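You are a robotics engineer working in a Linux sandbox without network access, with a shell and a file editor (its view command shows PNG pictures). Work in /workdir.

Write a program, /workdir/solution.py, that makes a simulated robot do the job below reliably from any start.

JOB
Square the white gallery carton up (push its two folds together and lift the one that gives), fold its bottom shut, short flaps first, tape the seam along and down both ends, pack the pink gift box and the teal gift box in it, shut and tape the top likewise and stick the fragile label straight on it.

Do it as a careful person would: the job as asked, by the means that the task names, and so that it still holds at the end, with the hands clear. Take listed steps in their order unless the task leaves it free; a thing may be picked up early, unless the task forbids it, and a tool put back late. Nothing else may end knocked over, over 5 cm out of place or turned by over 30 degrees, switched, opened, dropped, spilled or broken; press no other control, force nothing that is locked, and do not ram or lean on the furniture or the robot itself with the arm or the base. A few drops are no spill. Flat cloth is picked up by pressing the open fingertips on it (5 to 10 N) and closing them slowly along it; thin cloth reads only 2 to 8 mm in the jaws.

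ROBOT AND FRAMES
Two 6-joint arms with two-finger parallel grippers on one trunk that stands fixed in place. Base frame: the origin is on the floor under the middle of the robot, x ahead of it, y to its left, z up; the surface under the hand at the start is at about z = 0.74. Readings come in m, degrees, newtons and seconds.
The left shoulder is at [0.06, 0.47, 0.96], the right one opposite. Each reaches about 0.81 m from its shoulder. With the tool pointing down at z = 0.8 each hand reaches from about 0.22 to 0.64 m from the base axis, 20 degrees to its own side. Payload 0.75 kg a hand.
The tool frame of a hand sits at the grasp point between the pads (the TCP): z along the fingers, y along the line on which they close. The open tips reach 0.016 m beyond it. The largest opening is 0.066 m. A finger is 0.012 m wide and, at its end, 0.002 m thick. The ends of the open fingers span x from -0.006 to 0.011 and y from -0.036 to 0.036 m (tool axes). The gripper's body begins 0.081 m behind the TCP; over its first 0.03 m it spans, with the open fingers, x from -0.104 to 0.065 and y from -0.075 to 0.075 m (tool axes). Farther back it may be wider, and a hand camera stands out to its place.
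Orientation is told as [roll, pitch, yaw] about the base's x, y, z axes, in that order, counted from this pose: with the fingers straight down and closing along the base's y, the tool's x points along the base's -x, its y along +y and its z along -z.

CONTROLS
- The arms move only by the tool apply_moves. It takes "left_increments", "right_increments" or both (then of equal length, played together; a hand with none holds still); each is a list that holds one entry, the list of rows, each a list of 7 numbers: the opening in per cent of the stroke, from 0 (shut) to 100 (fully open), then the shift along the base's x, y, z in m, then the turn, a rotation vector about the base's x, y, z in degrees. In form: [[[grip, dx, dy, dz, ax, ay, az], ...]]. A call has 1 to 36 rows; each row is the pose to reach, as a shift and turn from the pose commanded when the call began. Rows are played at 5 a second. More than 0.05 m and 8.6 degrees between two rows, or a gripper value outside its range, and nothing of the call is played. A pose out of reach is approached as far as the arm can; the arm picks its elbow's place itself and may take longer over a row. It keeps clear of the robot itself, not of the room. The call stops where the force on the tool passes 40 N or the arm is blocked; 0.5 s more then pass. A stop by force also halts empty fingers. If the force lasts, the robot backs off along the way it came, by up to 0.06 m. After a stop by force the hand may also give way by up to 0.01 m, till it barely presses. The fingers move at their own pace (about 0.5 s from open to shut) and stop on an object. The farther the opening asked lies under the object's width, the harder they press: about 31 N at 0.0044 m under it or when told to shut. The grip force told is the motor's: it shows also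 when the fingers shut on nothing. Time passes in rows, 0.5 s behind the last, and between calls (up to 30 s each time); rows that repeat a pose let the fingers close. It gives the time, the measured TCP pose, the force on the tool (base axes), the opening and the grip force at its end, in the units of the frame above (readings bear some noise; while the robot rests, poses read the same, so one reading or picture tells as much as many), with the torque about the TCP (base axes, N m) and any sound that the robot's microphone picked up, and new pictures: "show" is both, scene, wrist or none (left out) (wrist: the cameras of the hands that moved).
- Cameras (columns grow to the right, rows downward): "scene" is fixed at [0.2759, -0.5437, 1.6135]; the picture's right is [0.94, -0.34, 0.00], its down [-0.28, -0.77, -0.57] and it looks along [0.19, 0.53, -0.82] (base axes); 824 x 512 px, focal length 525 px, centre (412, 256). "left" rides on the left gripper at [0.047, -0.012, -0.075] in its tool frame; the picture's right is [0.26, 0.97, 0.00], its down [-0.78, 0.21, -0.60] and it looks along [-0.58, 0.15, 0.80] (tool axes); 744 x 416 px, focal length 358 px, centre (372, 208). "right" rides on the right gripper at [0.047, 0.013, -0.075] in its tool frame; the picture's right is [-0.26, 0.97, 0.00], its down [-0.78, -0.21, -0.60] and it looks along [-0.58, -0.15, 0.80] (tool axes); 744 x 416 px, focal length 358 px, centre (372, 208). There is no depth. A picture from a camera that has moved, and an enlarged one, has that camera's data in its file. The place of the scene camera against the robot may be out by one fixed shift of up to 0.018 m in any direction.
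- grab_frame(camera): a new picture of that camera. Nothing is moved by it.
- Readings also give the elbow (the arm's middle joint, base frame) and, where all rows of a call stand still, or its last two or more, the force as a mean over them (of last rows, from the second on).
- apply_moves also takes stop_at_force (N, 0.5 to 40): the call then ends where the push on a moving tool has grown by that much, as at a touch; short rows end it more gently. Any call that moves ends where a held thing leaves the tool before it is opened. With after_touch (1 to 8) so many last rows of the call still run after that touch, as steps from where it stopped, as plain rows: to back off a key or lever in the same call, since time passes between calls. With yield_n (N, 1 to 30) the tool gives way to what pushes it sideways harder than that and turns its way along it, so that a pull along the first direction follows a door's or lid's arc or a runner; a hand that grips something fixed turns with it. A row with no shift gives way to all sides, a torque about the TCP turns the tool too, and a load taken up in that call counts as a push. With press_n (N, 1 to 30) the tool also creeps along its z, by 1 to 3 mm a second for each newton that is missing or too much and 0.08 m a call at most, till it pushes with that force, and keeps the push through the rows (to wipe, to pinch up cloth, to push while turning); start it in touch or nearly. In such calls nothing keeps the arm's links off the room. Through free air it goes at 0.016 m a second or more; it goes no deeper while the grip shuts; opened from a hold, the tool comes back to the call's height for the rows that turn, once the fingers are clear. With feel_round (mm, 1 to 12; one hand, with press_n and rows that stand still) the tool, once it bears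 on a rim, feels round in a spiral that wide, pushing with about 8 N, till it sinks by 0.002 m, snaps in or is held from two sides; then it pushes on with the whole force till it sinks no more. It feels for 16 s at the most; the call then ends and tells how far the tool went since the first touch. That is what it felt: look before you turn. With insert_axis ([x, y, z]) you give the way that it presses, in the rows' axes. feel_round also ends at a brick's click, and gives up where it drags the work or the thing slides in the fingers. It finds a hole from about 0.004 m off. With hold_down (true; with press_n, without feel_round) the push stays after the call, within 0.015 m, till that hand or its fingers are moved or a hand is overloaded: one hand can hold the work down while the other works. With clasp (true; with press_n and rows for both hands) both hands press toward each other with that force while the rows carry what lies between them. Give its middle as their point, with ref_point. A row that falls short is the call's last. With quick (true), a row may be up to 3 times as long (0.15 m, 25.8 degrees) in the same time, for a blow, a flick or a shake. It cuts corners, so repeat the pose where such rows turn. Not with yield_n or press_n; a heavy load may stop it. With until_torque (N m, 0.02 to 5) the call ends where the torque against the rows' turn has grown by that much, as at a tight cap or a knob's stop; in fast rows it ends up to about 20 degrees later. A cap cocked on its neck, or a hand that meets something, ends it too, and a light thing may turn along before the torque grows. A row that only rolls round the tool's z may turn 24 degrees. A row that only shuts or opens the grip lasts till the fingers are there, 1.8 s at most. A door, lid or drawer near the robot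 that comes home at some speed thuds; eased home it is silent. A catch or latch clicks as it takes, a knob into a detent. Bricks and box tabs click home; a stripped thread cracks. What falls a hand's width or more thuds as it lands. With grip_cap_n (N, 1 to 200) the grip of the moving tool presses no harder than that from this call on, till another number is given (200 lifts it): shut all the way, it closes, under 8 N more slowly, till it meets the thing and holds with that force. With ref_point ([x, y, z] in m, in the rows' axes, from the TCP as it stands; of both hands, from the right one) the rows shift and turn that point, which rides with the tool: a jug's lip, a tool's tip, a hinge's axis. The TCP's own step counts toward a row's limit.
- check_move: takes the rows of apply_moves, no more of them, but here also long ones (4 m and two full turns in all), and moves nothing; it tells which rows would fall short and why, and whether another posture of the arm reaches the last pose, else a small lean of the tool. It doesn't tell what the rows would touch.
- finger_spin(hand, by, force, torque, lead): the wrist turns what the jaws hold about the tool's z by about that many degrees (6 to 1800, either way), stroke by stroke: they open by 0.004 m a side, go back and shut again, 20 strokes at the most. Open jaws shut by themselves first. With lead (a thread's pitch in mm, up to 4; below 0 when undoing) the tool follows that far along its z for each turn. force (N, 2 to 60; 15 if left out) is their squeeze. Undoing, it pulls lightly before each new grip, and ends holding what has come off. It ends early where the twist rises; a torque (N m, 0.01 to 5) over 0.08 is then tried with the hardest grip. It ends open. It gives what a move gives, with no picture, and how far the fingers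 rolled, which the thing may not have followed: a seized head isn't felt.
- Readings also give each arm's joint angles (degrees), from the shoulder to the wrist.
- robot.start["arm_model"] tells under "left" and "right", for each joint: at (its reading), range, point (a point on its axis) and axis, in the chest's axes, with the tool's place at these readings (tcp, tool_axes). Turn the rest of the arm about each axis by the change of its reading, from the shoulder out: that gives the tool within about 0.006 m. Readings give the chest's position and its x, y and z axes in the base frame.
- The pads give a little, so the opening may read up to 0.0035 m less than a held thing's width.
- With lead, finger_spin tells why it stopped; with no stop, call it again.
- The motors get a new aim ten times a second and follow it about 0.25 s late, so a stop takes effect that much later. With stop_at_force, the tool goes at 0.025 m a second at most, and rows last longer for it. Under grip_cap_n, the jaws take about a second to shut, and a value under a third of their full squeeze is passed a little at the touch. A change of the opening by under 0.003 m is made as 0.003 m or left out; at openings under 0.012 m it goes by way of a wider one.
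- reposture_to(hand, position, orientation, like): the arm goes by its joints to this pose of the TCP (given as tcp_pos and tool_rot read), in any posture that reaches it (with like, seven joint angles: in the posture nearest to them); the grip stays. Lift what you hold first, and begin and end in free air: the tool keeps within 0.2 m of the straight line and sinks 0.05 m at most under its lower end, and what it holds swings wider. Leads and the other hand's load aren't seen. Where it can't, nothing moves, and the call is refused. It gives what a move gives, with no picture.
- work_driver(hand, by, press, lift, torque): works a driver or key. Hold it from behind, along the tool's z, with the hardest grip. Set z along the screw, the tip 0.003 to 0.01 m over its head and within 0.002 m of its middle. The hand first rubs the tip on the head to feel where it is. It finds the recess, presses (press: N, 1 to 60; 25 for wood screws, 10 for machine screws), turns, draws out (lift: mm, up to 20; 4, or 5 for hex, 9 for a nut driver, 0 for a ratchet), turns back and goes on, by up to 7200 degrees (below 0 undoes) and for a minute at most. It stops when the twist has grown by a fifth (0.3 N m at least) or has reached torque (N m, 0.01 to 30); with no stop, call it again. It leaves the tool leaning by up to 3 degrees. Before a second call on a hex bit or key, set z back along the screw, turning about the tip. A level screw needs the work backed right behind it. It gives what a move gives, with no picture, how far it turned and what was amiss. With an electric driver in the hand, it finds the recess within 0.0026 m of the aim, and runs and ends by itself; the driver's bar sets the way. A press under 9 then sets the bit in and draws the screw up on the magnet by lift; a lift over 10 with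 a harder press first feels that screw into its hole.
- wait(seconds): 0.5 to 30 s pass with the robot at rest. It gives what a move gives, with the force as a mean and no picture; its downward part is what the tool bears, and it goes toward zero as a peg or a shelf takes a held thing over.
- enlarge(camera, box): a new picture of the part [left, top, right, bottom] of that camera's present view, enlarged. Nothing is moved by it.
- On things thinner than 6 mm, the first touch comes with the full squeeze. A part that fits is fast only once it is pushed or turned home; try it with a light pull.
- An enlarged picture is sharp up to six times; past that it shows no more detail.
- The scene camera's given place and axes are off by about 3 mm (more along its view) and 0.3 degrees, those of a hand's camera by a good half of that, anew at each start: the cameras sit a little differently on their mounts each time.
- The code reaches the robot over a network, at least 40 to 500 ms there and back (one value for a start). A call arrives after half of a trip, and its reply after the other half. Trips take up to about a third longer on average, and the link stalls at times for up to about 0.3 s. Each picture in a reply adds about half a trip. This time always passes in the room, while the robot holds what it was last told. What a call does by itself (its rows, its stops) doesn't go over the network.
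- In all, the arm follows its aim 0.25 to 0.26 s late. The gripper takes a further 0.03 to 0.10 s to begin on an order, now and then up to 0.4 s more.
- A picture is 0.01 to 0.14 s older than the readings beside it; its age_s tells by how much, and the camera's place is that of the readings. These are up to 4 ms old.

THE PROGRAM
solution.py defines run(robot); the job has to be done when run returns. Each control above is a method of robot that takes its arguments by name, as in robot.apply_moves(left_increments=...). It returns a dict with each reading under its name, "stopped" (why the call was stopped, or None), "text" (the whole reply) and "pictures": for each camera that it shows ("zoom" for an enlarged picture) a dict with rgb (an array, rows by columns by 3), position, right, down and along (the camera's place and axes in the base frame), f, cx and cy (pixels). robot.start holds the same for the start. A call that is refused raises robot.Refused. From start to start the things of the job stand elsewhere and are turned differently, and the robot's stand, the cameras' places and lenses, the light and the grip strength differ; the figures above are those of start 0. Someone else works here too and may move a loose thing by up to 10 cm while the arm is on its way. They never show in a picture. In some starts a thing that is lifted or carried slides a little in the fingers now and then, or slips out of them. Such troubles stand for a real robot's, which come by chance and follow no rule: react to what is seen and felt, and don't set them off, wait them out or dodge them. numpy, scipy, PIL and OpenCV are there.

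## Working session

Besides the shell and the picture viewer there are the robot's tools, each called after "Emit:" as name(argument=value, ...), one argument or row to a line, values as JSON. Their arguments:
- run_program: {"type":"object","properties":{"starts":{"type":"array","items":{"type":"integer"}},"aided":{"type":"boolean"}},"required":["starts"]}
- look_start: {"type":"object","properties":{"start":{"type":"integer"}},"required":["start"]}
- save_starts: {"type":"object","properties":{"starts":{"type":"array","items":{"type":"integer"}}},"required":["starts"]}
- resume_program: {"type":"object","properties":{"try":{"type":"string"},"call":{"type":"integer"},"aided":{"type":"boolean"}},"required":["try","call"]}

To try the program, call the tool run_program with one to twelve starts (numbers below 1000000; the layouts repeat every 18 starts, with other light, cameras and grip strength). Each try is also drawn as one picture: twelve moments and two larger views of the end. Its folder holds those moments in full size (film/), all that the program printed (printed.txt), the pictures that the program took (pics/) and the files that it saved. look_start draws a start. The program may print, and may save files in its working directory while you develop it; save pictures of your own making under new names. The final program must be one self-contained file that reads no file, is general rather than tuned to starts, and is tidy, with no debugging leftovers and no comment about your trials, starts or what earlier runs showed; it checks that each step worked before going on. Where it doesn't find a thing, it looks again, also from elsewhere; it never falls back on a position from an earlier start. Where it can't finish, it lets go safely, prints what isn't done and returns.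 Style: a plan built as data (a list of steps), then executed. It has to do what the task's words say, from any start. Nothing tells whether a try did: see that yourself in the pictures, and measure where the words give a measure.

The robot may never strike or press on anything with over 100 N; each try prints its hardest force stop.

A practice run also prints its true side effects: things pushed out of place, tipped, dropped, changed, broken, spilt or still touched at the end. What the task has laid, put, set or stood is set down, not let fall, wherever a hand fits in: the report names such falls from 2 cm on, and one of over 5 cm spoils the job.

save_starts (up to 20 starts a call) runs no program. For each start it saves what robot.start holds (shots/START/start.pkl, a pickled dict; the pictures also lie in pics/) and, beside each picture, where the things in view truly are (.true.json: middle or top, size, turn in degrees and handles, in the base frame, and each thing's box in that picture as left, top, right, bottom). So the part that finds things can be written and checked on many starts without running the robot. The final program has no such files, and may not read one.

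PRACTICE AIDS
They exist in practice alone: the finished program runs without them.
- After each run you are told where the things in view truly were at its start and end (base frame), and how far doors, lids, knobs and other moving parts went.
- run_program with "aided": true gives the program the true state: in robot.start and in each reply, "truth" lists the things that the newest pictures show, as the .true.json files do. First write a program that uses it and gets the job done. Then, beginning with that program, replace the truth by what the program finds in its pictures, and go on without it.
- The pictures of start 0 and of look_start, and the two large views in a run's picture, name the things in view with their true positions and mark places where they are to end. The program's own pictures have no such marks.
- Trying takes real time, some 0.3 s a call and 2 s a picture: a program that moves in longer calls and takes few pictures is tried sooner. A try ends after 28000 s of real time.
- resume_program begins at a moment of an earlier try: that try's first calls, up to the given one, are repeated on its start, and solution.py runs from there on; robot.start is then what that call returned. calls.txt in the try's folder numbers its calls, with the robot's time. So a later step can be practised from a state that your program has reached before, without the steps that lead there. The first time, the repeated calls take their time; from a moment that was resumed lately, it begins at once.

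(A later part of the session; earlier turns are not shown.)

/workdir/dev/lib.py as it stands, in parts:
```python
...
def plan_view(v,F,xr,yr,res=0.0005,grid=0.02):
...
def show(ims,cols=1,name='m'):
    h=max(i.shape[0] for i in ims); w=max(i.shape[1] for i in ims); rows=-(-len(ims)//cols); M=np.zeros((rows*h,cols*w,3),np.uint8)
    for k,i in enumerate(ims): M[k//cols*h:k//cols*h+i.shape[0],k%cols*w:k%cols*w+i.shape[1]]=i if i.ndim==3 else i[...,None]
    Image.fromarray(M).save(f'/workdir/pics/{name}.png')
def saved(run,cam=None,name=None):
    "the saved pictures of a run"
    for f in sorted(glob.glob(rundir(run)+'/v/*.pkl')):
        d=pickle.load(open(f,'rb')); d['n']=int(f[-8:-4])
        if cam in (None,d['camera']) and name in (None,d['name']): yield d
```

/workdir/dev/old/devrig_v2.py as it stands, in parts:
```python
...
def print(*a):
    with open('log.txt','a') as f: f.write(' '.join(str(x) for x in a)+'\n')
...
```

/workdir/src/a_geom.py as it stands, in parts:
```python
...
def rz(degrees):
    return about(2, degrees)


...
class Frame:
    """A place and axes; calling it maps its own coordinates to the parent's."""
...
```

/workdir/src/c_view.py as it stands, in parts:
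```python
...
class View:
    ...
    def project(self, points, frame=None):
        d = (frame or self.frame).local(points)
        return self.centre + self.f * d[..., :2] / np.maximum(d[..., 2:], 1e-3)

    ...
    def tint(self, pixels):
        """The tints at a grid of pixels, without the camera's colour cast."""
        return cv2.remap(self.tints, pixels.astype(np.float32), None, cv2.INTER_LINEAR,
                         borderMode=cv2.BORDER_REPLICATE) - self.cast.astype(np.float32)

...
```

```bash
cd /workdir/dev/old; for f in e14 e18 e27 e41 e42 e43 e44 e45 e46; do echo "#### $f"; cat $f.py; done
```

```text
#### e14
def experiment(g):
    g.known(6)
    lead=vec(0.0005,0,0.017); trail=vec(0.01,0,0.017)
    c=np.array(g.truth['carton']['centre']); c[2]=0.74
    def L(x,z,p=28): return placed(c+vec(-0.117+x,-0.01,z),aimed(0,p,0),lead)
    TR=rx(45)@DOWN; low=fingertip(-1)
    def R(th,r,x=-0.1,out=0.0):
        return placed(c+vec(x,-0.1-r*cosd(th)-out*sind(th),0.0035+r*sind(th)-out*cosd(th)),TR,low)
    def R0(y,z): return placed(c+vec(-0.1,-0.237+y,z),TR,low)
    g.repose('right',g.arms['right'].joints([R0(-0.01,0.13)])[0])
    g.repose('left',g.arms['left'].joints([L(-0.01,0.14)])[0])
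    g.move(left=(L(-0.008,0.02),0.004),right=R0(-0.008,0.012))
    g.move(left=L(-0.007,0.007),right=R0(-0.006,0.002),step=0.005); g.settle('left','right')
    g.move(left=[L(0.002,0.007),L(0.001,-0.003)],step=0.003)
    g.move(right=R0(0.006,0.001),step=0.003)
    g.move(right=[R(10,0.13,out=0.003),R(20,0.13,out=0.003)]+[R(t,0.127,out=0.004) for t in range(30,71,10)],step=0.01); g.cs('up')
    g.move(right=[R(t,0.127,out=0.004) for t in range(60,14,-5)],step=0.01); g.cs('rest')
    K=Frame(g.truth['carton']['centre'],rz(g.truth['carton']['yaw']+90))+Z*0.0018
    def L2(x,z): return placed(K(x,-0.03,z),K.R@aimed(0,45,0),trail)
    def R2(th,out=0.0035,r=0.125):
        p=np.interp(th,[20,60,90,150],[75,80,70,25])
        return placed(K(0,-0.1-r*cosd(th)-out*sind(th),r*sind(th)-out*cosd(th)),K.R@aimed(90,p,0),lead)
    g.move(right=[g.aim('right')-Y*0.04,g.aim('right')-Y*0.04+Z*0.08])
    g.move(left=[g.aim('left')+vec(-0.01,0,0.015),(L2(-0.135,0.012),0.066),L2(-0.105,0.008),L2(-0.105,-0.008)],step=0.01); g.st('left'); g.cs()
    th0=g.th()
    g.move(right=[R2(th0,0.01)+vec(0,-0.03,0.05),R2(th0,0.01)-Y*0.03,R2(th0,0.01)]); g.peek(c+Z*0.05)
    for top in (90,110,130,145):
        g.move(right=[R2(t) for t in np.arange(th0,top,6)]+[R2(top)],step=0.015,hold=3); g.cs('held'); g.st('right')
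        if top==130: g.peek(c+Z*0.05)
        g.move(right=[R2(t) for t in np.arange(top,top*0.45,-4)],step=0.01,hold=3); g.cs('free'); th0=top*0.45
    g.call('wait',seconds=20); g.cs('later')
#### e18
def experiment(g):
    load_truth(g); g.things['board']=Thing(Frame(vec(0.73,-0.1,TABLE_TOP)),BOARD_SHAPE)
    K=K_of(g); g.things['carton']=tube=Tube(K,g.th())
    g.move(left=[g.aim('left')+vec(-0.02,0,0.015),g.aim('left')+vec(-0.06,0,0.03)],right=[g.aim('right')+vec(0,-0.03,0.03),g.aim('right')+vec(0,-0.08,0.1)])
    g.reach('left',Frame(vec(0.33,0.25,1.0),DOWN)); g.cs()
    K=K_of(g); th=g.th(); g.things['carton']=tube=Tube(K,th)
    mid=rx(-th)@Y*-WIDTH
    def grip(yaw,s): return Frame(mid+vec(-0.055,0,CARD/2),rz(yaw)@tool_axes(X,Z*s))
    def goal(w): return Frame(vec(0.47,-0.03,TABLE_TOP+0.121),rz(w)@ry(90))@Frame(-mid/2)
    def path(yaw,s,w):
        H=grip(yaw,s); a,b=K@H,goal(w)@H
        return [a-a.R[:,2]*0.1,a,a+Z*0.05]+[(a+Z*0.1).toward(b+Z*0.06,t) for t in np.linspace(0,1,8)]+[b]
    (yaw,s,w),q=g.choose('right',path,[(yaw,s,w) for yaw in (0,15,-15) for s in (1,-1) for w in (90,-90)],opening=0.03,ignore=('carton',)); print(yaw,s,w,q.round())
    P=path(yaw,s,w)
    g.travel('right',q[0],0.04); g.settle('right'); g.move(right=P[1],step=0.015); g.settle('right'); g.st('right'); g.cs()
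    g.move(right=0.0,hold=3); g.st('right'); g.cs(); g.peek(K.p+Z*0.08)
    g.move(right=P[2:4],step=0.015); g.st('right'); g.cs()
    g.move(right=P[4:-1],step=0.015,turn=4); g.st('right'); g.cs(); g.peek(K.p+Z*0.15)
    g.move(right=P[-1]+Z*0.002,step=0.008); g.st('right'); g.cs()
    g.move(right=0.03,hold=2); g.move(right=P[-1]+Z*0.12); g.cs(); g.peek(K.p+Z*0.15); print(K_of(g).p,K_of(g).R,goal(w).p)
#### e27
def experiment(g):
    C=cc(g)
    def pinch(side,s,lean,a): return C.flap(side,1,a)@Frame(vec(0,0,0.06),rx(lean)@tool_axes(-Z,X*s))
    def prebend(side,s,lean): return [pinch(side,s,lean,0)+Z*0.05]+[pinch(side,s,lean,a) for a in range(0,51,10)]
    (side,s,lean),q=g.choose('right',prebend,[(side,s,lean) for lean in (0,15,-15) for side in (180,0) for s in (1,-1)],0.03,ignore=('carton',)); print(side,s,lean,q[[0,-1]].round().tolist())
    P=prebend(side,s,lean)
    g.travel('right',q[0],0.03); g.settle('right'); g.move(right=P[1],step=0.015); g.settle('right'); g.move(right=0.0,hold=3,options=dict(grip_cap_n=20)); cc(g,'pinched'); g.st('right')
    g.move(right=P[2:],step=0.008,turn=4,hold=2); cc(g,'bent'); g.st('right'); g.peek(C.frame.p+Z*0.1)
    g.move(right=[pinch(side,s,lean,a) for a in (40,28)],step=0.008,turn=4); g.move(right=0.03,hold=2); T=g.aim('right'); g.move(right=T-T.R[:,2]*0.06); C=cc(g,'free')
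    who={'right':180,'left':0}
    def at(h,a,s,out=0):
        f=lambda *v:np.interp(a,[0,30,60,90,110,135,160],v); side=who[h]
        R=C.wall(side).R@aimed(180,f(32,25,15,8,4,0,0),s*90); op=f(50,55,62,62,55,38,20)/1000
        inner=np.sign(R[:,1]@-C.wall(side).R[:,0])
        return placed(C.flap(side,1,a)(CARD/2+out+0.002*max(0,cosd(a)),0,f(56,56,54,50,47,42,38)/1000)+R@X*-0.01,R,fingertip(inner,op)),op
    S={}
    for h in ('right','left'):
        a0=C.flaps[who[h],1]
        def folding(s): return [at(h,a0,s,0.02)[0]+Z*0.04]+[at(h,a,s)[0] for a in np.linspace(a0,160,10)]
        (S[h],),q=g.choose(h,folding,[(1,),(-1,)],0.06,ignore=('carton',other(h))); print(S,q[[0,-1]].round().tolist()); g.travel(h,q[0],0.05)
    A={h:C.flaps[who[h],1] for h in who}
    g.move(**{h:at(h,A[h],S[h],0.008) for h in who},step=0.01); g.settle('left','right'); cc(g); g.st()
    for top in (35,55,75,95,115,135,150,160):
        n=max(2,int((top-min(A.values()))/5))
        if g.move(**{h:[at(h,a,S[h]) for a in np.linspace(A[h],top,n+1)[1:]] for h in who},step=0.006,hold=1): break
        D=cc(g,f'held {top}'); A={h:top for h in who}
        print('    ',*[(h,((g.aim(h)(TIP)-g.pose(h)(TIP))@C.wall(who[h]).R*1000).round(),g.width(h),g.reading[h+'_gripper_force']) for h in who])
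        if abs(D.skew)>20: break
        if top in(95,160): g.peek(C.frame.p+Z*0.1)
    g.move(**{h:[at(h,a,S[h]) for a in np.arange(top,top*0.4,-8)] for h in who},step=0.008,hold=2); cc(g,'free'); g.call('wait',seconds=10); cc(g,'later')
#### e41
def experiment(g):
    C=cc(g); F=C.frame; top=0.0545; op=0.028; psi0=heading(F.R[:,0])
    t=g.truth['red tape gun']; G=Frame(t['centre'],rz(t['yaw'])); T=G@Frame(vec(-0.042,GUN_HANDLE_Y,0.0),aimed(0,35,180))
    g.reach('right',T-T.R[:,2]*0.07,STROKE); g.move(right=T,step=0.015); g.move(right=0.0,hold=3,options=dict(grip_cap_n=200)); g.st('right')
    g.move(right=[T+Z*0.004,T+Z*0.004-Y*0.08,T-Y*0.08],step=0.01); g.move(right=STROKE,hold=2); g.move(right=T-Y*0.08-T.R[:,2]*0.08); g.things['gun']=Thing(G-Y*0.08,GUN_SHAPE)
    g.reach('right',Frame(vec(0.3,-0.36,1.02),DOWN))
    def steady(yaw,p,s,z=0): return placed(F(0.0,0.0,top+z),F.R@aimed(yaw,p,s),TIP)
    def steadying(*o): return [steady(*o,0.04),steady(*o)]
    o,q=g.choose('left',steadying,[(yaw,p,s) for p in (60,45) for yaw in (180,160) for s in (0,180)],0.05,ignore=('carton',)); print(o)
    g.travel('left',q[0],0.05); g.move(left=steady(*o,0.004),step=0.01); g.move(left=g.pressing('left',steady(*o),-Z*15),step=0.005,hold=1); cc(g)
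    y=F.local(C.flap(90,-1)(0,0,0.04))[1]
    def side(p,d): return placed(F(-0.1035+d,y,-0.096),F.R@aimed(0,p,0),vec(0.001,0,0.017))
    corners=np.array([(x,y,z) for x in (-0.1035,0.1035) for y in (-0.0735,0.0735) for z in (-0.121,0.0545)])
    def tipped(t,x,y,psi,lift):
        R=rz(psi0*(1-t)+psi*t)@rx(90*t)
        return Frame(np.r_[F.p[:2]*(1-t)+vec(x,y)*t,TABLE_TOP+lift-(corners@R[2]).min()],R)
    def rolling(p,x,y,psi):
        H=F.inverse()@side(p,0.034); E=tipped(1,x,y,psi,0)@H
        return [side(p,-0.012),side(p,0),side(p,0.034)]+[tipped(t,x,y,psi,0.012)@H for t in np.linspace(0,1,10)]+[E,E-E.R[:,2]*0.06]
    why(g,'right',rolling(55,0.46,-0.1,90),op,('carton',))
    o2,q=g.choose('right',rolling,[(p,x,y,psi) for p in (55,) for x,y in ((0.46,-0.1),) for psi in (90,80)],op,ignore=('carton','left')); print(o2,q[[0,2,5,-2]].round())
    P=rolling(*o2); p=o2[0]
    g.travel('right',q[0],op); g.move(right=side(p,-0.005),step=0.01); g.settle('right'); g.pic('right')
    g.move(right=P[2],step=0.004,hold=1); cc(g,'in'); g.st('right'); g.settle('right'); cc(g,'in'); g.st('right')
    g.move(right=0.0,hold=3,options=dict(grip_cap_n=200)); cc(g,'shut'); g.st('right'); g.pic('right')
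    T=g.pose('left'); g.move(left=[T+Z*0.005,T+Z*0.06],step=0.01); g.reach('left',Frame(vec(0.3,0.25,1.05),DOWN))
    H=F.inverse()@P[2]
    def show(tag):
        D=true_carton(g,near=None); K=g.pose('right')@H.inverse()
        if D.frame.R[:,0]@K.R[:,0]<0: D.frame=D.frame@Frame(vec(0,0,0),rz(180))
        print(g.n,tag,(K.local(D.frame.p)*1000).round(),rotvec(K.R.T@D.frame.R).round(1),[round(D.flaps[s,-1]) for s in SIDES]); g.st('right')
    g.move(right=P[3:5],step=0.008); show('lifted')
    g.move(right=P[5:8],step=0.015,turn=4); show('half'); g.peek(F.p)
    g.move(right=P[8:-2],step=0.015,turn=4); show('rolled'); g.peek(F.p)
    g.move(right=P[-2],step=0.008); show('down')
    g.move(right=op,hold=2); g.move(right=P[-1],step=0.01); show('free'); g.peek(F.p); cc(g)
#### e42
def carry(g,goal,lift,h='right',sides=None):
    C=g.things['carton']
    def pinch(side,s,lean,w): return C.frame.inverse()@C.wall(side)@Frame(vec(0,0,0.056),rx(lean)@tool_axes(-Z,X*s))
    def carrying(*o):
        H=pinch(*o); a,b=C.frame@H,goal@Frame(vec(0,0,0),rz(o[3]))@H
        return [a-a.R[:,2]*0.1,a]+[(a+Z*lift).toward(b+Z*lift,t) for t in np.linspace(0,1,8)]+[b+Z*0.001,b-b.R[:,2]*0.1]
    if 0: [why(g,h,carrying(sides[0],s,0,0),0.03,('carton',)) for s in (1,-1)]
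    o,q=g.choose(h,carrying,[(side,s,lean,w) for lean in (0,15,-15) for side in sides or LONG for s in (1,-1) for w in (0,180)],0.03,ignore=('carton',)); print(o)
    P=carrying(*o); g.travel(h,q[0],0.03); g.settle(h); g.move(**{h:P[1]},step=0.015); g.move(**{h:0.0},hold=3,options=dict(grip_cap_n=200))
    g.move(**{h:P[2:-2]},step=0.015,turn=4); g.move(**{h:P[-2]},step=0.006); g.move(**{h:0.03},hold=2); g.move(**{h:P[-1]}); C.frame=goal
def bend(g,side,to):
    C=g.things['carton']; a0=C.flaps[side,1]
    def pinch(s,lean,a): return C.flap(side,1,a)@Frame(vec(0,0,0.06),rx(lean)@tool_axes(-Z,X*s))
    def prebend(s,lean): a=pinch(s,lean,a0); return [a-a.R[:,2]*0.05]+[pinch(s,lean,a) for a in np.linspace(a0,to,6)]
    o,q=g.choose('right',prebend,[(s,lean) for lean in (0,15,-15) for s in (1,-1)],0.03,ignore=('carton',)); P=prebend(*o)
    g.travel('right',q[0],0.03); g.settle('right'); g.move(right=P[1],step=0.015); g.move(right=0.0,hold=3)
    g.move(right=P[2:],step=0.008,turn=4,hold=5); cc(g,'bent','top')
    g.move(right=pinch(*o,to*0.3),step=0.008,turn=4); g.move(right=0.03,hold=2); T=g.aim('right'); g.move(right=T-T.R[:,2]*0.06)
def box(g,n): t=g.truth[n+' gift box']; g.things[n]=Thing(Frame(vec(*t['centre'][:2],TABLE_TOP),rz(t['yaw'])),GIFT_SHAPE); return g.things[n].frame
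def experiment(g):
    C=cc(g,up='top'); side=max(LONG,key=lambda s:C.wall(s).p[2])
    carry(g,Frame(vec(0.44,-0.27,TABLE_TOP+0.053),rz(115)),0.06,sides=[side]); C=cc(g,'up','top'); g.peek(C.frame.p)
    bend(g,max(SHORT,key=lambda s:C.flaps[s,1]),-25); C=cc(g,'straight','top'); F=C.frame
    g.reach('right',Frame(vec(0.3,-0.45,1.08),DOWN)); g.pic('scene')
    for n,x0 in (('pink',0.034),('teal',-0.032)):
        B=box(g,n)
        def grip(w,p,u,s,deep=0.02): return placed(rz(w)@vec(u,0,GIFT[2]-deep),aimed(w,p,s),TIP)
        def relay(w,p,u,s,x,y,yaw):
            H=grip(w,p,u,s); a,b=B@H,Frame(vec(x,y,TABLE_TOP),rz(yaw-w))@H
            return [a+Z*0.06,a,a+Z*0.07,b+Z*0.07,b+Z*0.001,b+Z*0.06]
        o,q=g.choose('left',relay,[(w,p,u,0,0.41,y,-55) for p in (20,30,40) for u in (0,-0.02,0.02) for w in (0,180) for y in (-0.05,-0.03)],STROKE,ignore=(n,)); print(o); P=relay(*o)
        g.travel('left',q[0],STROKE); g.move(left=P[1]+Z*0.025); g.settle('left'); g.move(left=P[1],step=0.01); g.move(left=0.0,hold=5,options=dict(grip_cap_n=12)); g.st('left')
        g.move(left=P[2:4],step=0.02); g.move(left=P[4],step=0.01); g.move(left=STROKE,hold=2); g.move(left=P[5]); del g.things[n]; g.reach('left',Frame(vec(0.3,0.25,1.05),DOWN))
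        if type(g.robot).__name__=='R': g.truth[n+' gift box'].update(centre=[o[4],o[5],0.757],yaw=o[6])
        g.pic('scene'); B=box(g,n); print(B.p,heading(B.R[:,0]))
        def inside(w,x,z,tilt): return F@Frame(vec(x,0,-0.045+z),ry(-tilt*np.sign(x0))@rz(-90-w))
        def packing(w):
            H=grip(w,23,0.035,0,0.013); a=B@H
            return [a+Z*0.06,a,a+Z*0.2,inside(w,0,0.19,0)@H,inside(w,0,0.05,0)@H,inside(w,x0*1.1,0.045,9)@H,inside(w,x0*1.1,0.013,9)@H]
        why(g,'right',packing(0),0.056,(n,))
        o,q=g.choose('right',packing,[(0,),(180,)],STROKE,ignore=(n,'carton','pink')); print(o,q.round()); P=packing(*o)
        g.travel('right',q[0],STROKE); g.move(right=P[1]+Z*0.025); g.settle('right'); g.move(right=P[1],step=0.01); g.settle('right'); g.move(right=0.0,hold=5,options=dict(grip_cap_n=12)); g.st('right')
        def show(tag): t=g.truth[n+' gift box']; print(g.n,tag,(F.local(t['centre'])*1000).round(),t['yaw'],t['tilt']); cc(g,'','top')
        g.move(right=P[2:4],step=0.02); g.settle('right'); g.pic('right'); show('over')
        g.move(right=P[4],step=0.01); show('mid'); g.move(right=P[5:],step=0.005,turn=2); g.pic('right'); show('down'); g.st('right')
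        g.move(right=0.062,hold=2); show('let go'); g.move(right=[P[5],P[4],P[3]],step=0.01); del g.things[n]; g.peek(F.p); show('out')
#### e43
def carry(g,goal,lift,h='right',sides=None):
    C=g.things['carton']
    def pinch(side,s,lean,w): return C.frame.inverse()@C.wall(side)@Frame(vec(0,0,0.056),rx(lean)@tool_axes(-Z,X*s))
    def carrying(*o):
        H=pinch(*o); a,b=C.frame@H,goal@Frame(vec(0,0,0),rz(o[3]))@H
        return [a-a.R[:,2]*0.1,a]+[(a+Z*lift).toward(b+Z*lift,t) for t in np.linspace(0,1,8)]+[b+Z*0.001,b-b.R[:,2]*0.1]
    o,q=g.choose(h,carrying,[(side,s,lean,w) for lean in (0,15,-15) for side in sides or LONG for s in (1,-1) for w in (0,180)],0.03,ignore=('carton',)); print(o)
    P=carrying(*o); g.travel(h,q[0],0.03); g.settle(h); g.move(**{h:P[1]},step=0.015); g.move(**{h:0.0},hold=3,options=dict(grip_cap_n=200))
    g.move(**{h:P[2:-2]},step=0.015,turn=4); g.move(**{h:P[-2]},step=0.006); g.move(**{h:0.03},hold=2); g.move(**{h:P[-1]}); C.frame=goal
def short_flaps(g,up):
    C=cc(g,'',up); who={'right':180,'left':0}; lean={'right':0,'left':16}
    def at(h,a,s,out=0):
        f=lambda *v:np.interp(a,[0,30,60,90,110,135,160,175],v); side=who[h]
        R=C.wall(side).R@aimed(180,f(32,25,15,8,4,0,0,0)+lean[h]*f(.5,.6,.8,1,1,1,1,1),s*90); op=f(50,55,62,62,55,38,20,10)/1000
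        inner=np.sign(R[:,1]@-C.wall(side).R[:,0])
        return placed(C.flap(side,1,a)(CARD/2+out+0.002*max(0,cosd(a)),0,f(56,56,54,50,47,42,38,36)/1000)+R@X*-0.01,R,fingertip(inner,op)),op
    S={}; A={h:C.flaps[who[h],1] for h in who}
    for h in who:
        def folding(s): return [at(h,A[h],s,0.02)[0]+Z*0.04]+[at(h,a,s)[0] for a in np.linspace(A[h],160,10)]
        (S[h],),q=g.choose(h,folding,[(1,),(-1,)],0.06,ignore=('carton',other(h))); print(S,q[[0,-1]].round().tolist()); g.travel(h,q[0],0.05)
    g.move(**{h:at(h,A[h],S[h],0.008) for h in who},step=0.01); g.settle('left','right')
    for top in (60,100,135,163):
        n=max(2,int((top-min(A.values()))/5)); W={h:[at(h,a,S[h]) for a in np.linspace(A[h],top,n+1)[1:]] for h in who}
        if g.move(**W,step=0.006,hold=1): g.move(**{h:W[h][-1] for h in who},step=0.006,hold=1)
        cc(g,f'held {top}',up); A={h:top for h in who}
    g.call('wait',seconds=9); cc(g,'waited',up); g.st()
    for _ in range(3):
        if not g.move(**{h:[at(h,a,S[h]) for a in np.arange(top,70,-10)] for h in who},step=0.01,hold=1): break
    g.move(**{h:g.aim(h)+Z*0.08 for h in who}); cc(g,'free',up)
def long_flaps(g,up):
    C=cc(g,'',up); who={'right':90,'left':270}
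    def at(h,a,s,yaw,out=0):
        f=lambda *v:np.interp(a,[0,45,90],v); side=who[h]
        return placed(C.flap(side,1,a)(CARD/2+out+0.002,0,f(56,52,48)/1000),C.wall(side).R@aimed(180+yaw,f(55,50,45),s),TIP)
    O={}
    for h in who:
        def folding(*o): return [at(h,0,*o,0.02)+Z*0.02]+[at(h,a,*o) for a in range(0,91,15)]
        O[h],q=g.choose(h,folding,[(s,yaw) for yaw in (0,20,-20,40,-40,55,-55) for s in (0,90,-90,180)],0.0,ignore=('carton',other(h))); print(O,q[[0,-1]].round().tolist()); g.travel(h,q[0],0.0)
    g.move(**{h:at(h,0,*O[h],0.006) for h in who},step=0.01); g.settle('left','right'); a0=0
    for top in (30,92):
        if g.move(**{h:[at(h,a,*O[h]) for a in np.r_[np.arange(a0,top,5),top]] for h in who},step=0.006,hold=1): break
        cc(g,f'held {top}',up); a0=top
    g.call('wait',seconds=6)
    g.move(**{h:[at(h,a,*O[h]) for a in range(90,39,-10)]+[at(h,40,*O[h],0.03)] for h in who},step=0.008); cc(g,'free',up)
def experiment(g):
    cc(g,'','top'); g.pic('scene')
    carry(g,Frame(vec(0.41,-0.15,0.792),rz(133)),0.002); g.peek(vec(0.41,-0.15,0.8))
    for n in ('pink','teal'): print(cc(g,'','top').frame.local(g.truth[n+' gift box']['centre']).round(3))
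    short_flaps(g,'top'); g.reach('left',Frame(vec(0.3,0.25,1.05),DOWN)); g.peek(vec(0.41,-0.15,0.8))
    long_flaps(g,'top'); g.peek(vec(0.41,-0.16,0.8))
#### e44
def experiment(g):
    C=cc(g,'','top'); F=g.F=Frame(C.frame.p,rz(heading(C.frame.R[:,0]))); top=0.053
    g.reach('left',Frame(vec(0.3,0.2,1.02),DOWN))
    G=g.things['gun'].frame; held=Frame(vec(-0.042,GUN_HANDLE_Y,0.0),aimed(0,35,180)); T=G@held
    g.reach('right',T-T.R[:,2]*0.07,STROKE); g.pic('right'); t=g.truth['red tape gun']; G=Frame(t['centre'],rz(t['yaw'])); T=G@held
    g.move(right=T,step=0.015); g.settle('right'); g.move(right=0.0,hold=3,options=dict(grip_cap_n=200)); g.pic('right')
    g.gun0=g.things.pop('gun'); g.held=held; g.loads['right']=GUN_SHAPE.at(held.inverse())
    def inhand(tag): g.pic('right'); g.held=true_gun(g).inverse()@g.pose('right'); print(g.n,tag,g.held.p.round(4),rotvec(g.held.R@aimed(0,35,180).T).round(1)); g.loads['right']=GUN_SHAPE.at(g.held.inverse())
    g.move(right=T+Z*0.1,step=0.015); inhand('lifted')
    def hold(s,p,z=0): return placed(F(0.066,0,top+z),F.R@aimed(180,p,s),TIP)
    def holding(s,p): return [hold(s,p,z) for z in (0.07,0.03,0)]
    o,q=g.choose('left',holding,[(s,p) for p in (45,55) for s in (0,180)],STROKE,ignore=('carton',))
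    g.travel('left',q[0],STROKE); g.settle('left'); g.move(left=[hold(*o,0.04),hold(*o,0.015)],step=0.005)
    g.move(left=g.pressing('left',hold(*o),-Z*14),step=0.005,hold=2); C=cc(g,'both','top')
    def gun(x,z,lean): return F@placed(vec(x,0,z),ry(lean)@np.column_stack([-Z,-X,Y]),GUN_ROLLER)@g.held
    def pr(x,z,lean,fx,fz): return g.pressing('right',gun(x,z,lean),F.R@vec(fx,0,fz),g.held.local(GUN_ROLLER))
    def show(tag):
        D=true_carton(g,'top',near=135); G=true_gun(g); rp=g.held.local(GUN_ROLLER); N=g.pose('right')@g.held.inverse()
        print(g.n,tag,'carton',(F.local(D.frame.p)*1000).round(),'roller',(F.local(G(GUN_ROLLER))*1000).round(),'read',(F.local(N(GUN_ROLLER))*1000).round(),'twist',rotvec(N.R.T@G.R).round(1),'eff',(g.effort('right',rp)@F.R).round(1),g.width('right'))
    x0=-0.1155; L=-50
    def taping(): return [gun(x0-0.03,0.02,L),gun(x0,0,L),gun(x0,0.05,L),gun(-0.1,0.065,-10),gun(0,0.065,20)]
    why(g,'right',taping(),0.022,('carton','left'))
    _,q=g.choose('right',taping,[()],ignore=('carton','left','table')); g.travel('right',q[0]); inhand('there')
    g.move(right=gun(x0-0.006,0,L),step=0.01); g.settle('right'); show('ready'); g.pic('left')
    g.move(right=[gun(x0,0,L),pr(x0,0,L,9,0)],step=0.003,hold=1); show('pressed')
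    g.move(right=pr(x0,0.047,L,9,0),step=0.004); show('up')
    g.move(right=[pr(-0.1015-0.014*cosd(b),0.051+0.014*sind(b),L+b*0.45,8*cosd(b),-6*sind(b)) for b in range(10,91,10)],step=0.004,turn=3); show('corner')
    g.move(right=[pr(x,0.065,l,0,-6) for x,l in ((-0.06,0),(0.005,5))],step=0.006,turn=3); show('middle')
    x1=0.1155; L=next(l for l in range(75,40,-3) if np.isfinite(g.arms['right'].solve([pr(x1,0.05,l,-8,0),pr(x1,0.0,l,-8,0),gun(x1+0.005,0.05,l)])).all()); print('L',L)
    rest=[gun(0.085,0.065,25),gun(0.1,0.065,35),gun(x1,0.05,L),gun(x1,0,L),gun(x1,0,35)]
    q=g.arms['right'].follow([g.aim('right')]+rest,g.goal['right'])[1:]
    swept=arm_boxes(g.arms['right'],q,g.tool('right')); g.things['swept']=Thing(Frame(vec(0,0,0)),Boxes(swept.middle.reshape(-1,3),swept.axes.reshape(-1,3,3),swept.half.reshape(-1,3)))
    T=g.pose('left'); g.move(left=[T+Z*0.005,T+Z*0.03+F.R@X*0.02],step=0.01)
    def steady(x,y,yaw,p,s,z=0): return placed(F(x,y,top+z),F.R@aimed(yaw,p,s),TIP)
    def steadying(*o): return [steady(*o,0.03),steady(*o)]
    o,q=g.choose('left',steadying,[(x,y,yaw,p,s) for y in (-0.03,-0.04) for x in (0,-0.025) for yaw in (100,115,130,145) for p in (45,60) for s in (0,180,90,-90)],0.0,ignore=('carton','right')); print(o); del g.things['swept']
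    def waiting(d,z): return [steady(*o,z)+F.R@Y*-d]
    _,qw=g.choose('left',waiting,[(d,z) for d in (0.04,0.06,0.08) for z in (0.03,0.06)],0.0); g.travel('left',qw[0],0.0); show('left away')
    g.move(right=pr(0.085,0.065,25,0,-6),step=0.006,turn=3); show('top end')
    g.move(left=[steady(*o,0.02),steady(*o,0.005)],step=0.01); g.move(left=g.pressing('left',steady(*o),-Z*14),step=0.005,hold=1)
    g.move(right=[pr(0.1015,0.065,35,0,-6),pr(0.112,0.060,45,0,-4),gun(x1+0.003,0.054,55),gun(x1+0.003,0.044,L)],step=0.004,turn=3); show('past')
    g.move(right=pr(x1,0.044,L,-8,0),step=0.004,hold=1); show('pressed')
    for z in (0.02,-0.002): g.move(right=pr(x1,z,L,-8,0),step=0.004); show('down')
    g.move(right=[pr(x1,0,L,-2,0),pr(x1,0,35,-2,0)],step=0.004,turn=3); show('leant')
    g.move(right=[gun(x1+0.03,0,30),gun(x1+0.03,0.12,20)],step=0.01); show('away')
    T=g.pose('left'); g.move(left=[T+Z*0.005,T+Z*0.06],step=0.01); g.reach('left',Frame(vec(0.33,0.25,1.0),DOWN)); inhand('end')
    T=Frame(vec(0.505,-0.45,0.769),rz(9))@g.held
    g.reach('right',T+Z*0.1); g.move(right=T+Z*0.002,step=0.008,hold=2)
    g.move(right=STROKE,hold=2); g.move(right=T-T.R[:,2]*0.07); g.loads['right']=None; g.things['gun']=Thing(T@g.held.inverse(),GUN_SHAPE); g.pic('right'); print(g.truth['red tape gun'])
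    look(g,'left',F(0.1,0,0.02),[(y,p,r) for y in (-40,-60,-20) for p in (60,50) for r in (0,180)]); g.peek(F.p); cc(g,'','top')
#### e45
def experiment(g):
    C=cc(g,'','top'); F=C.frame; top=0.053
    for n in ('pink','teal'): g.things.pop(n,None)
    t=g.truth['fragile label']; B=Frame(t['centre'],rz(t['yaw']+90)); print(t)
    def lab(tag): t=g.truth['fragile label']; print(g.n,tag,{k:v for k,v in t.items() if k not in('name','box')},'in tool',(g.pose('left').local(t['centre'])*1000).round()); g.st('left')
    def pinch(p,s,d=0): return placed(B(-0.057+0.017+d,0,0),B.R@aimed(0,p,s),TIP)
    def lay(p,s,z): return placed(F(0.04,-0.033,top+z),F.R@aimed(180,p,s),TIP)
    def labelling(p,s): return [pinch(p,s,-0.05),pinch(p,s),pinch(p,s,-0.04)+Z*0.05,lay(65,s,0.08),lay(65,s,0.01)]
    o,q=g.choose('left',labelling,[(p,s) for p in (80,) for s in (90,-90)],0.02,ignore=('carton',),skip=2); print(o,q.round()); P=labelling(*o)
    g.travel('left',q[0],0.024); g.settle('left'); g.pic('left'); g.move(left=P[1],step=0.01); g.settle('left'); g.pic('left'); lab('ready')
    g.move(left=0.0,hold=3,options=dict(grip_cap_n=200)); g.peek(B.p,0.12); lab('shut')
    g.move(left=P[1]+Z*0.01-B.R@X*0.01,step=0.004); g.peek(B.p,0.12); lab('up1')
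    g.move(left=P[2],step=0.008); g.peek(B.p,0.12); g.pic('left'); lab('up2')
    g.move(left=P[2]+Z*0.05,step=0.008); g.travel('left',q[3]); g.settle('left'); g.peek(F.p+Z*0.1,0.15); g.pic('left'); lab('over')
#### e46
def experiment(g):
    C=cc(g,'','top'); F=C.frame; top=0.053
    def lab(tag): t=g.truth['fragile label']; print(g.n,tag,'c',(F.local(t['centre'])*1000).round(),'yaw',t['yaw'],'tilt',t['tilt'],'z',t['foot_top_z'],'tip',(F.local(g.pose('left')(TIP))*1000).round())
    def lay(a,p=65,r=0.096): return placed(F(-0.057+r*cosd(a),-0.031,top+r*sind(a)),F.R@aimed(180,p,90),TIP)
    g.move(left=lay(39)+Z*0.012,step=0.01); g.settle('left'); lab('above')
    for a in (39,34,28,22,16,10,5):
        g.move(left=lay(a),step=0.004); g.settle('left',tries=1); lab(a)
        if a in (34,16,5): g.peek(F.p+Z*0.06,0.13)
    g.move(left=0.008,hold=3); lab('open'); g.peek(F.p+Z*0.06,0.13)
    g.move(left=lay(5)+F.R@vec(0.012,0,0.0),step=0.003); lab('back'); g.peek(F.p+Z*0.06,0.13)
    g.move(left=lay(5)+F.R@vec(0.035,0,0.003),step=0.003); lab('back2'); g.peek(F.p+Z*0.06,0.13)
    cc(g,'','top')
```

```bash
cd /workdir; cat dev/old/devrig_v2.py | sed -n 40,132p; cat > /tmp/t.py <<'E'
exec(open('/workdir/dev/lib.py').read())
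ims=[]
for r in ('077_start1','077_start6'):
    for d in saved(r,name='gun'): ims.append(d['view'].rgb)
    print({k:v for k,v in d['truth']['red tape gun'].items()})
show(ims,2)
print(d['truth'].keys())
E
python3 /tmp/t.py
```

```text
    def th(s): return s.truth['carton left wall']['now']
    def cs(s,tag=''):
        t=s.truth; c=t.get('carton',{})
        f=lambda e:' '.join(f"{w[0].upper()}{t[k]['now']:.0f}" for w in ('left','right','front','back') for k in [f'carton {w} {e} flap'] if k in t)
        print(f'[{s.n}]{tag}',c.get('centre'),c.get('yaw'),c.get('tilt'),'th',s.th() if 'carton left wall' in t else '?','bot',f('bottom'),'top',f('top'))
    def known(s,start):
        for h in HANDS: s.arms[h].errors=np.array(CAL[start][h],float)
    def go(s,h,F,opening=None): return s.sweep(h,s.arms[h].joints([F]),opening)
CAL={6:{'left':[0.9,0.1,-0.3,-3.4,-0.8,0.5,-5.8,-4.4,-0.1,-0.3,0.4,0.8,0.5,0.3,0],'right':[-0.9,0,-0.2,2.5,-0.2,0.5,-0.9,-0.6,0,-0.2,-0.8,-0.1,0.1,0.3,0]},
     7:{'left':[0.2,0.3,-0.7,-2.1,3.0,2.6,5.4,-2.9,-4.6,-2.7,0.2,-3.5,0.1,0,0],'right':[0.6,0.1,0.2,-1.5,1.3,-1.4,6.4,0.1,0.7,-1,0.2,0.7,0,0.2,0]},
     2:{'left':[0.1,0.2,-0.2,-0.5,0,-4.9,-1.2,0.2,0.4,-2.1,-0.8,2.6,0.2,0,0],'right':[0.1,0.4,0.2,-1.1,0.9,6.8,5.4,2.4,3.8,2.2,-0.2,-0.1,0,0,0]}}
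def run(robot):
    g=Dev(robot)
    try: experiment(g)
    except Trouble as e:
        import traceback; print('TROUBLE',e,[f.lineno-EXP0 for f in traceback.extract_tb(e.__traceback__) if f.name=='experiment'])
    g.save(); print('end call',g.n)
def K_of(g):
    "carton frame from the truth: origin mid front wall inner face, x bottom->top, y toward left wall, z inward"
    t=g.truth; b,p=t['carton front bottom flap'],t['carton front top flap']
    x=unit(np.subtract(p['pivot'],b['pivot'])); y=unit(np.array(b['axis'],float)); x=unit(x-y*(x@y)); R=np.column_stack([x,y,np.cross(x,y)])
    return Frame(np.array(t['carton']['centre'])+R[:,2]*0.00175,R)

def load_truth(g):
    t=g.truth; F=lambda k:Frame([*t[k]['centre'][:2],TABLE_TOP],rz(t[k]['yaw']))
    for k,n in (('pink gift box','pink'),('teal gift box','teal')):
        if k in t: g.things[n]=Thing(F(k),GIFT_SHAPE)
    if 'label feeder' in t: g.things['feeder']=Thing(F('label feeder'),FEEDER_SHAPE)
    if 'red tape gun' in t and t['red tape gun']['tilt']<2 and t['red tape gun']['centre'][2]<0.772: g.things['gun']=Thing(F('red tape gun')+Z*0.029,GUN_SHAPE)
    if 'board' not in g.things: c=t['carton']['centre']; g.things['board']=Thing(Frame(vec(c[0]+0.26,c[1]-0.08,TABLE_TOP)),BOARD_SHAPE)
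class Tube:
    """The carton before it is stood up. Its frame lies in the middle of the lowest wall:
    x from the bottom flaps to the top flaps, y toward the left fold, z into the tube."""

    def __init__(self, frame, angle=2.0):
        self.frame, self.angle = frame, angle

    def shape(self):
        ends = (-HEIGHT / 2 - FLAP, HEIGHT / 2 + FLAP)
        rise = rx(-self.angle)
        parts = [Boxes.spanning((*ends, -LENGTH / 2, LENGTH / 2, -CARD, 0)),
                 Boxes.spanning((*ends, -LENGTH / 2, LENGTH / 2, 0, CARD)).at(Frame(rise @ Y * -WIDTH)),
                 Boxes.spanning((*ends, -WIDTH, 0, 0, CARD)).at(Frame(Y * LENGTH / 2, rise)),
                 Boxes.spanning((*ends, -WIDTH, 0, -CARD, 0)).at(Frame(-Y * LENGTH / 2, rise))]
        return Boxes.join(parts)

    def boxes(self):
        return self.shape().at(self.frame)



def true_carton(g,up='bottom',near=None):
    "Carton from the truth, z toward the flaps named up; x heading nearest to near"
    if type(g.robot).__name__=='R' and isinstance(g.things.get('carton'),Carton) and getattr(g.things['carton'],'up','bottom')==up: return g.things['carton']
    t=g.truth; K=K_of(g); th=g.th(); mid=K(rx(-th)@Y*-WIDTH/2)
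    z=K.R[:,0]*(-1 if up=='bottom' else 1); x=K.R[:,1]
    if near is not None and x@rz(near)@X<0: x=-x
    R=np.column_stack([x,np.cross(z,x),z]); C=Carton(Frame(mid,R))
    e=(K.R@rx(-th)@-Y)@R; C.skew=wrap(heading(e)-90,180)
    C.names={}; C.up=up
    for w in ('left','right','front','back'):
        d={'left':K.R[:,1],'right':-K.R[:,1],'front':-K.R[:,2],'back':K.R[:,2]}[w]@R; side=int(round(heading(d)/90)*90)%360; C.names[side]=w
        for e in ('bottom','top'): C.flaps[side,1 if e==up else -1]=t[f'carton {w} {e} flap']['now']
    g.things['carton']=C
    return C
def cc(g,tag='',up='bottom',near=135):
    C=true_carton(g,up,near); F=C.frame
    print(f'[{g.n}]{tag}',F.p.round(4),f'psi {heading(F.R[:,0]):.1f} tilt {np.degrees(np.arccos(F.R[2,2])):.1f} skew {C.skew:.1f} up',[round(C.flaps[s,1]) for s in SIDES],'low',[round(C.flaps[s,-1]) for s in SIDES])
    return C
def gun_truth(g,G):
    t=g.truth['red tape gun']; return f"gun off {((np.array(t['centre'])-G.p)@G.R*1000).round()} handle {(G.local(t['handles'][0])*1000).round()}" if 'handles' in t else t
def look(g,h,P,dirs,d=0.16,opening=STROKE):
    "aim the hand camera at P from one of the directions (heading, elevation)"
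    def looking(yaw,pitch,roll): R=aimed(yaw,pitch,roll); return [placed(P,R,vec(0.0,0,d-0.075))]
    o,q=g.choose(h,looking,dirs,opening,skip=0); print('look',o); g.travel(h,q[0],opening); return g.pic(h)
def true_gun(g):
    "gun frame from the truth, its roll about the handle taken from the hand"
    if type(g.robot).__name__=='R': return g.pose('right')@(Frame(vec(0.002,0,-0.012),ry(19)).inverse()@Frame(vec(-0.042,GUN_HANDLE_Y,0.0),aimed(0,35,180))).inverse()
    t=g.truth['red tape gun']; G=g.pose('right')@g.held.inverse(); c,hp=np.array(t['centre']),np.array(t['handles'][0])
    a,b=unit(G.R@vec(-0.0935,-0.017,0)),unit(hp-c); k=np.cross(a,b)
    return Frame(c,spin(np.degrees(k))@G.R)
def why(g,h,frames,opening,ignore=(),skip=2):
    "prints what limits a path"
    tool=g.tool(h,opening,skip)
    parts={'trunk':TRUNK,'table':TABLE,**{n:t.boxes() for n,t in g.things.items() if n not in ignore}}
    if other(h) not in ignore: parts['other']=arm_boxes(g.arms[other(h)],g.goal[other(h)],g.tool(other(h)))
    for q in g.arms[h].solve(frames):
        print(' leeway',leeway(q).round().tolist(),'q4',q[:,4].round().tolist(),'q2min',q[:,2].min().round())
        if np.isfinite(q).all() and leeway(q).min()>-10:
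            b=arm_boxes(g.arms[h],q,tool)
            for n,p in parts.items():
                d=b.gaps(p,0.02)
                if d.min()<0.015: print('   ',n,(d*1000).round().tolist())
{'name': 'red tape gun', 'centre': [0.547, -0.597, 0.769], 'size': [0.307, 0.125, 0.058], 'yaw': -5.0, 'tilt': 0, 'foot_top_z': [0.74, 0.798], 'handles': [[0.452, -0.606, 0.769]], 'n': 53}
{'name': 'red tape gun', 'centre': [0.503, -0.453, 0.769], 'size': [0.307, 0.125, 0.058], 'yaw': 10.0, 'tilt': 0, 'foot_top_z': [0.74, 0.798], 'handles': [[0.414, -0.487, 0.769]], 'n': 57}
dict_keys(['carton', 'pink gift box', 'carton inside', 'teal gift box', 'fragile label', 'carton front bottom flap', 'carton left bottom flap', 'carton back bottom flap', 'label feeder', 'carton right bottom flap', 'carton left wall', 'carton back wall', 'carton right wall', 'carton left top flap', 'carton front top flap', 'carton back top flap', 'carton right top flap', 'carton leaflet', 'red tape gun'])
```

View /workdir/pics/m.png

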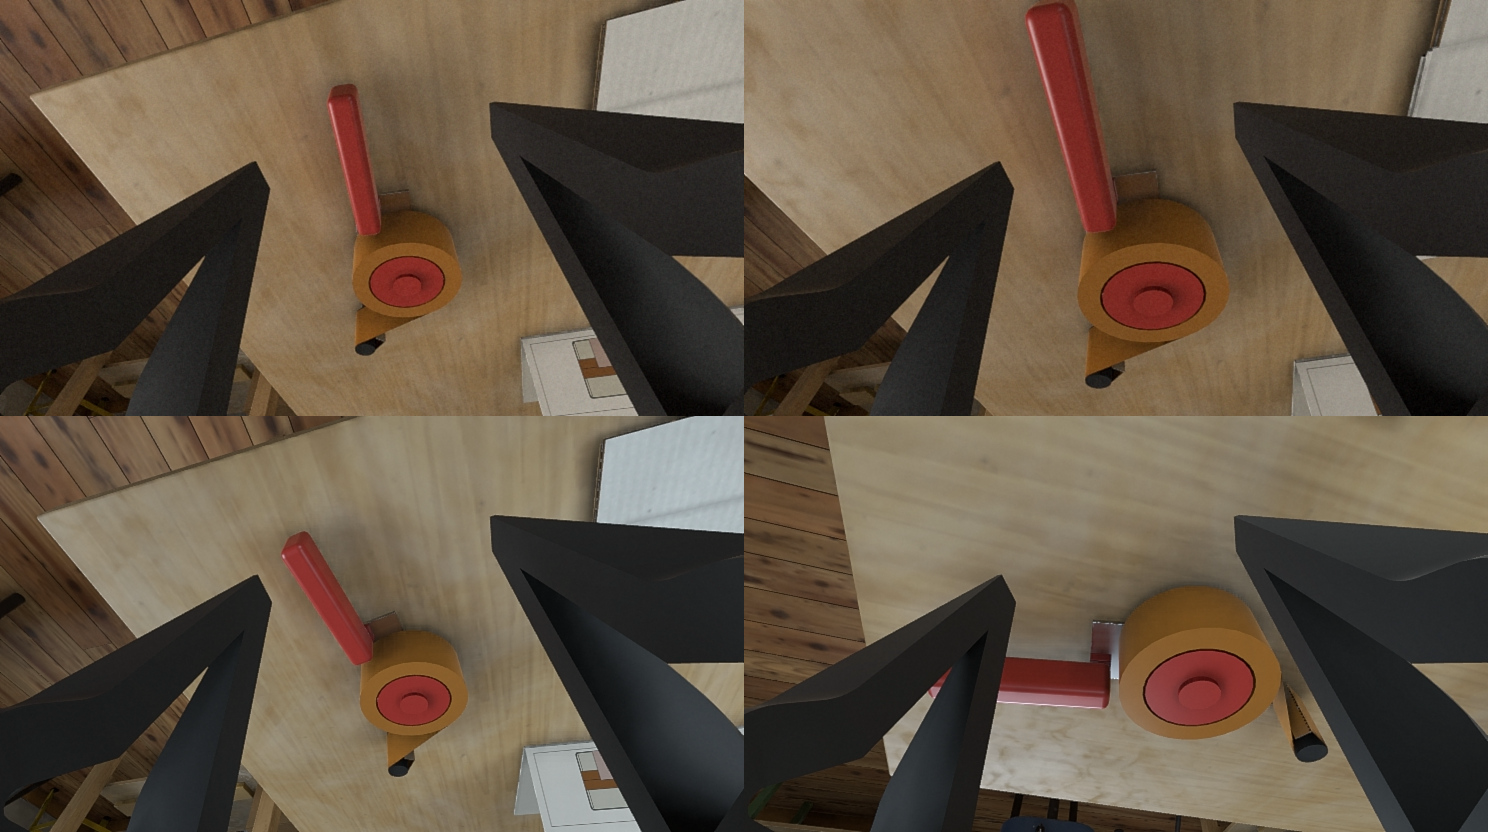

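```bash
cd /workdir; cat > /tmp/t.py <<'E'
exec(open('/workdir/dev/lib.py').read())
ims=[]
for r in ('077_start1','077_start6'):
    for d in list(saved(r,name='gun'))[-1:]:
        t=d['truth']['red tape gun']; G=Frame(t['centre'],rz(t['yaw']))
        ims.append(plan_view(d['view'],G+Z*0.024,(-0.18,0.18),(-0.09,0.09),0.0005))
for r in ('077_start1','077_start2','077_start5','077_start6'):
    for d in saved(r,name='gun'):
        t=d['truth']['red tape gun']; G=Frame(t['centre'],rz(t['yaw'])); v=d['view']
        P=G(np.array([(-0.09,-0.017,0.02),(0.038,0.035,0.024),(0.038,0.055,0.024),(0.143,-0.0515,0.025),(-0.09,0.05,-0.029)]))
        print(r,d['n'],v.tint(v.project(P)[None])[0].round(2).tolist())
show(ims,2)
ims=[]
for r in ('077_start1','077_start6'):
    for d in saved(r,name='pink'): ims.append(cv2.resize(d['view'].rgb,(744,440)))
show(ims,2,'n')
print({k:v for k,v in d['truth'].items() if k in('fragile label','label feeder','pink gift box','teal gift box','carton leaflet')})
E
python3 /tmp/t.py
```

```text
077_start1 50 [[-0.7900000214576721, 1.1299999952316284, -0.46000000834465027], [-0.8399999737739563, 1.1399999856948853, -0.46000000834465027], [-0.5699999928474426, 1.1399999856948853, 0.1599999964237213], [-1.2999999523162842, -0.07999999821186066, 0.009999999776482582], [-0.3700000047683716, 0.3700000047683716, 0.029999999329447746]]
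077_start1 53 [[-0.7699999809265137, 1.100000023841858, -0.4699999988079071], [-0.8199999928474426, 1.1299999952316284, -0.46000000834465027], [-0.5799999833106995, 1.1399999856948853, 0.14000000059604645], [-1.2799999713897705, -0.0, -0.009999999776482582], [-0.38999998569488525, 0.3799999952316284, 0.029999999329447746]]
077_start2 66 [[-0.8399999737739563, 1.1799999475479126, -0.47999998927116394], [-1.0199999809265137, 1.2999999523162842, -0.5199999809265137], [-0.699999988079071, 1.2400000095367432, 0.2199999988079071], [-1.3300000429153442, 0.029999999329447746, -0.03999999910593033], [-1.0199999809265137, 0.4099999964237213, 0.009999999776482582]]
077_start2 69 [[-0.9100000262260437, 1.2200000286102295, -0.47999998927116394], [-1.0099999904632568, 1.2300000190734863, -0.5], [-0.7699999809265137, 1.2400000095367432, 0.20999999344348907], [-1.350000023841858, -0.03999999910593033, 0.0], [-1.149999976158142, 0.46000000834465027, 0.029999999329447746]]
077_start5 56 [[-0.6000000238418579, 1.0199999809265137, -0.44999998807907104], [-0.7300000190734863, 1.149999976158142, -0.46000000834465027], [-0.4699999988079071, 1.100000023841858, 0.14000000059604645], [-0.9599999785423279, 0.23999999463558197, 0.009999999776482582], [-0.3700000047683716, 0.3700000047683716, 0.009999999776482582]]
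077_start5 59 [[-0.14000000059604645, 0.46000000834465027, -0.25], [-0.6000000238418579, 0.9200000166893005, -0.41999998688697815], [-0.5, 1.0399999618530273, 0.11999999731779099], [-1.5800000429153442, 0.05000000074505806, -0.029999999329447746], [-0.38999998569488525, 0.36000001430511475, 0.019999999552965164]]
077_start6 54 [[-0.6899999976158142, 1.149999976158142, -0.47999998927116394], [-0.7300000190734863, 1.149999976158142, -0.47999998927116394], [-0.5099999904632568, 1.1200000047683716, 0.1599999964237213], [-1.25, -0.05000000074505806, 0.029999999329447746], [-0.33000001311302185, 0.4099999964237213, 0.029999999329447746]]
077_start6 57 [[0.07999999821186066, 0.23000000417232513, -0.1599999964237213], [-0.6499999761581421, 1.0800000429153442, -0.47999998927116394], [-0.49000000953674316, 1.149999976158142, 0.1599999964237213], [-1.090000033378601, -0.05999999865889549, 0.009999999776482582], [-0.27000001072883606, 0.4099999964237213, 0.029999999329447746]]
{'pink gift box': {'name': 'pink gift box', 'centre': [0.379, 0.22, 0.757], 'size': [0.125, 0.056, 0.034], 'yaw': -93.0, 'tilt': 0, 'foot_top_z': [0.74, 0.774], 'n': 62}, 'teal gift box': {'name': 'teal gift box', 'centre': [0.473, 0.229, 0.757], 'size': [0.125, 0.056, 0.034], 'yaw': -105.0, 'tilt': 0, 'foot_top_z': [0.74, 0.774], 'n': 62}, 'fragile label': {'name': 'fragile label', 'centre': [0.585, 0.26, 0.815], 'size': [0.076, 0.114, 0.0], 'yaw': -93.0, 'tilt': 0, 'foot_top_z': [0.814, 0.816], 'n': 62}, 'label feeder': {'name': 'label feeder', 'centre': [0.611, 0.259, 0.777], 'size': [0.12, 0.118, 0.075], 'yaw': -93.0, 'tilt': 0, 'foot_top_z': [0.74, 0.815], 'n': 62}, 'carton leaflet': {'name': 'carton leaflet', 'centre': [0.84, -0.116, 0.873], 'size': [0.42, 0.193, 0.265], 'yaw': -96.0, 'tilt': 0, 'foot_top_z':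 [0.74, 1.005], 'n': 49}}
```

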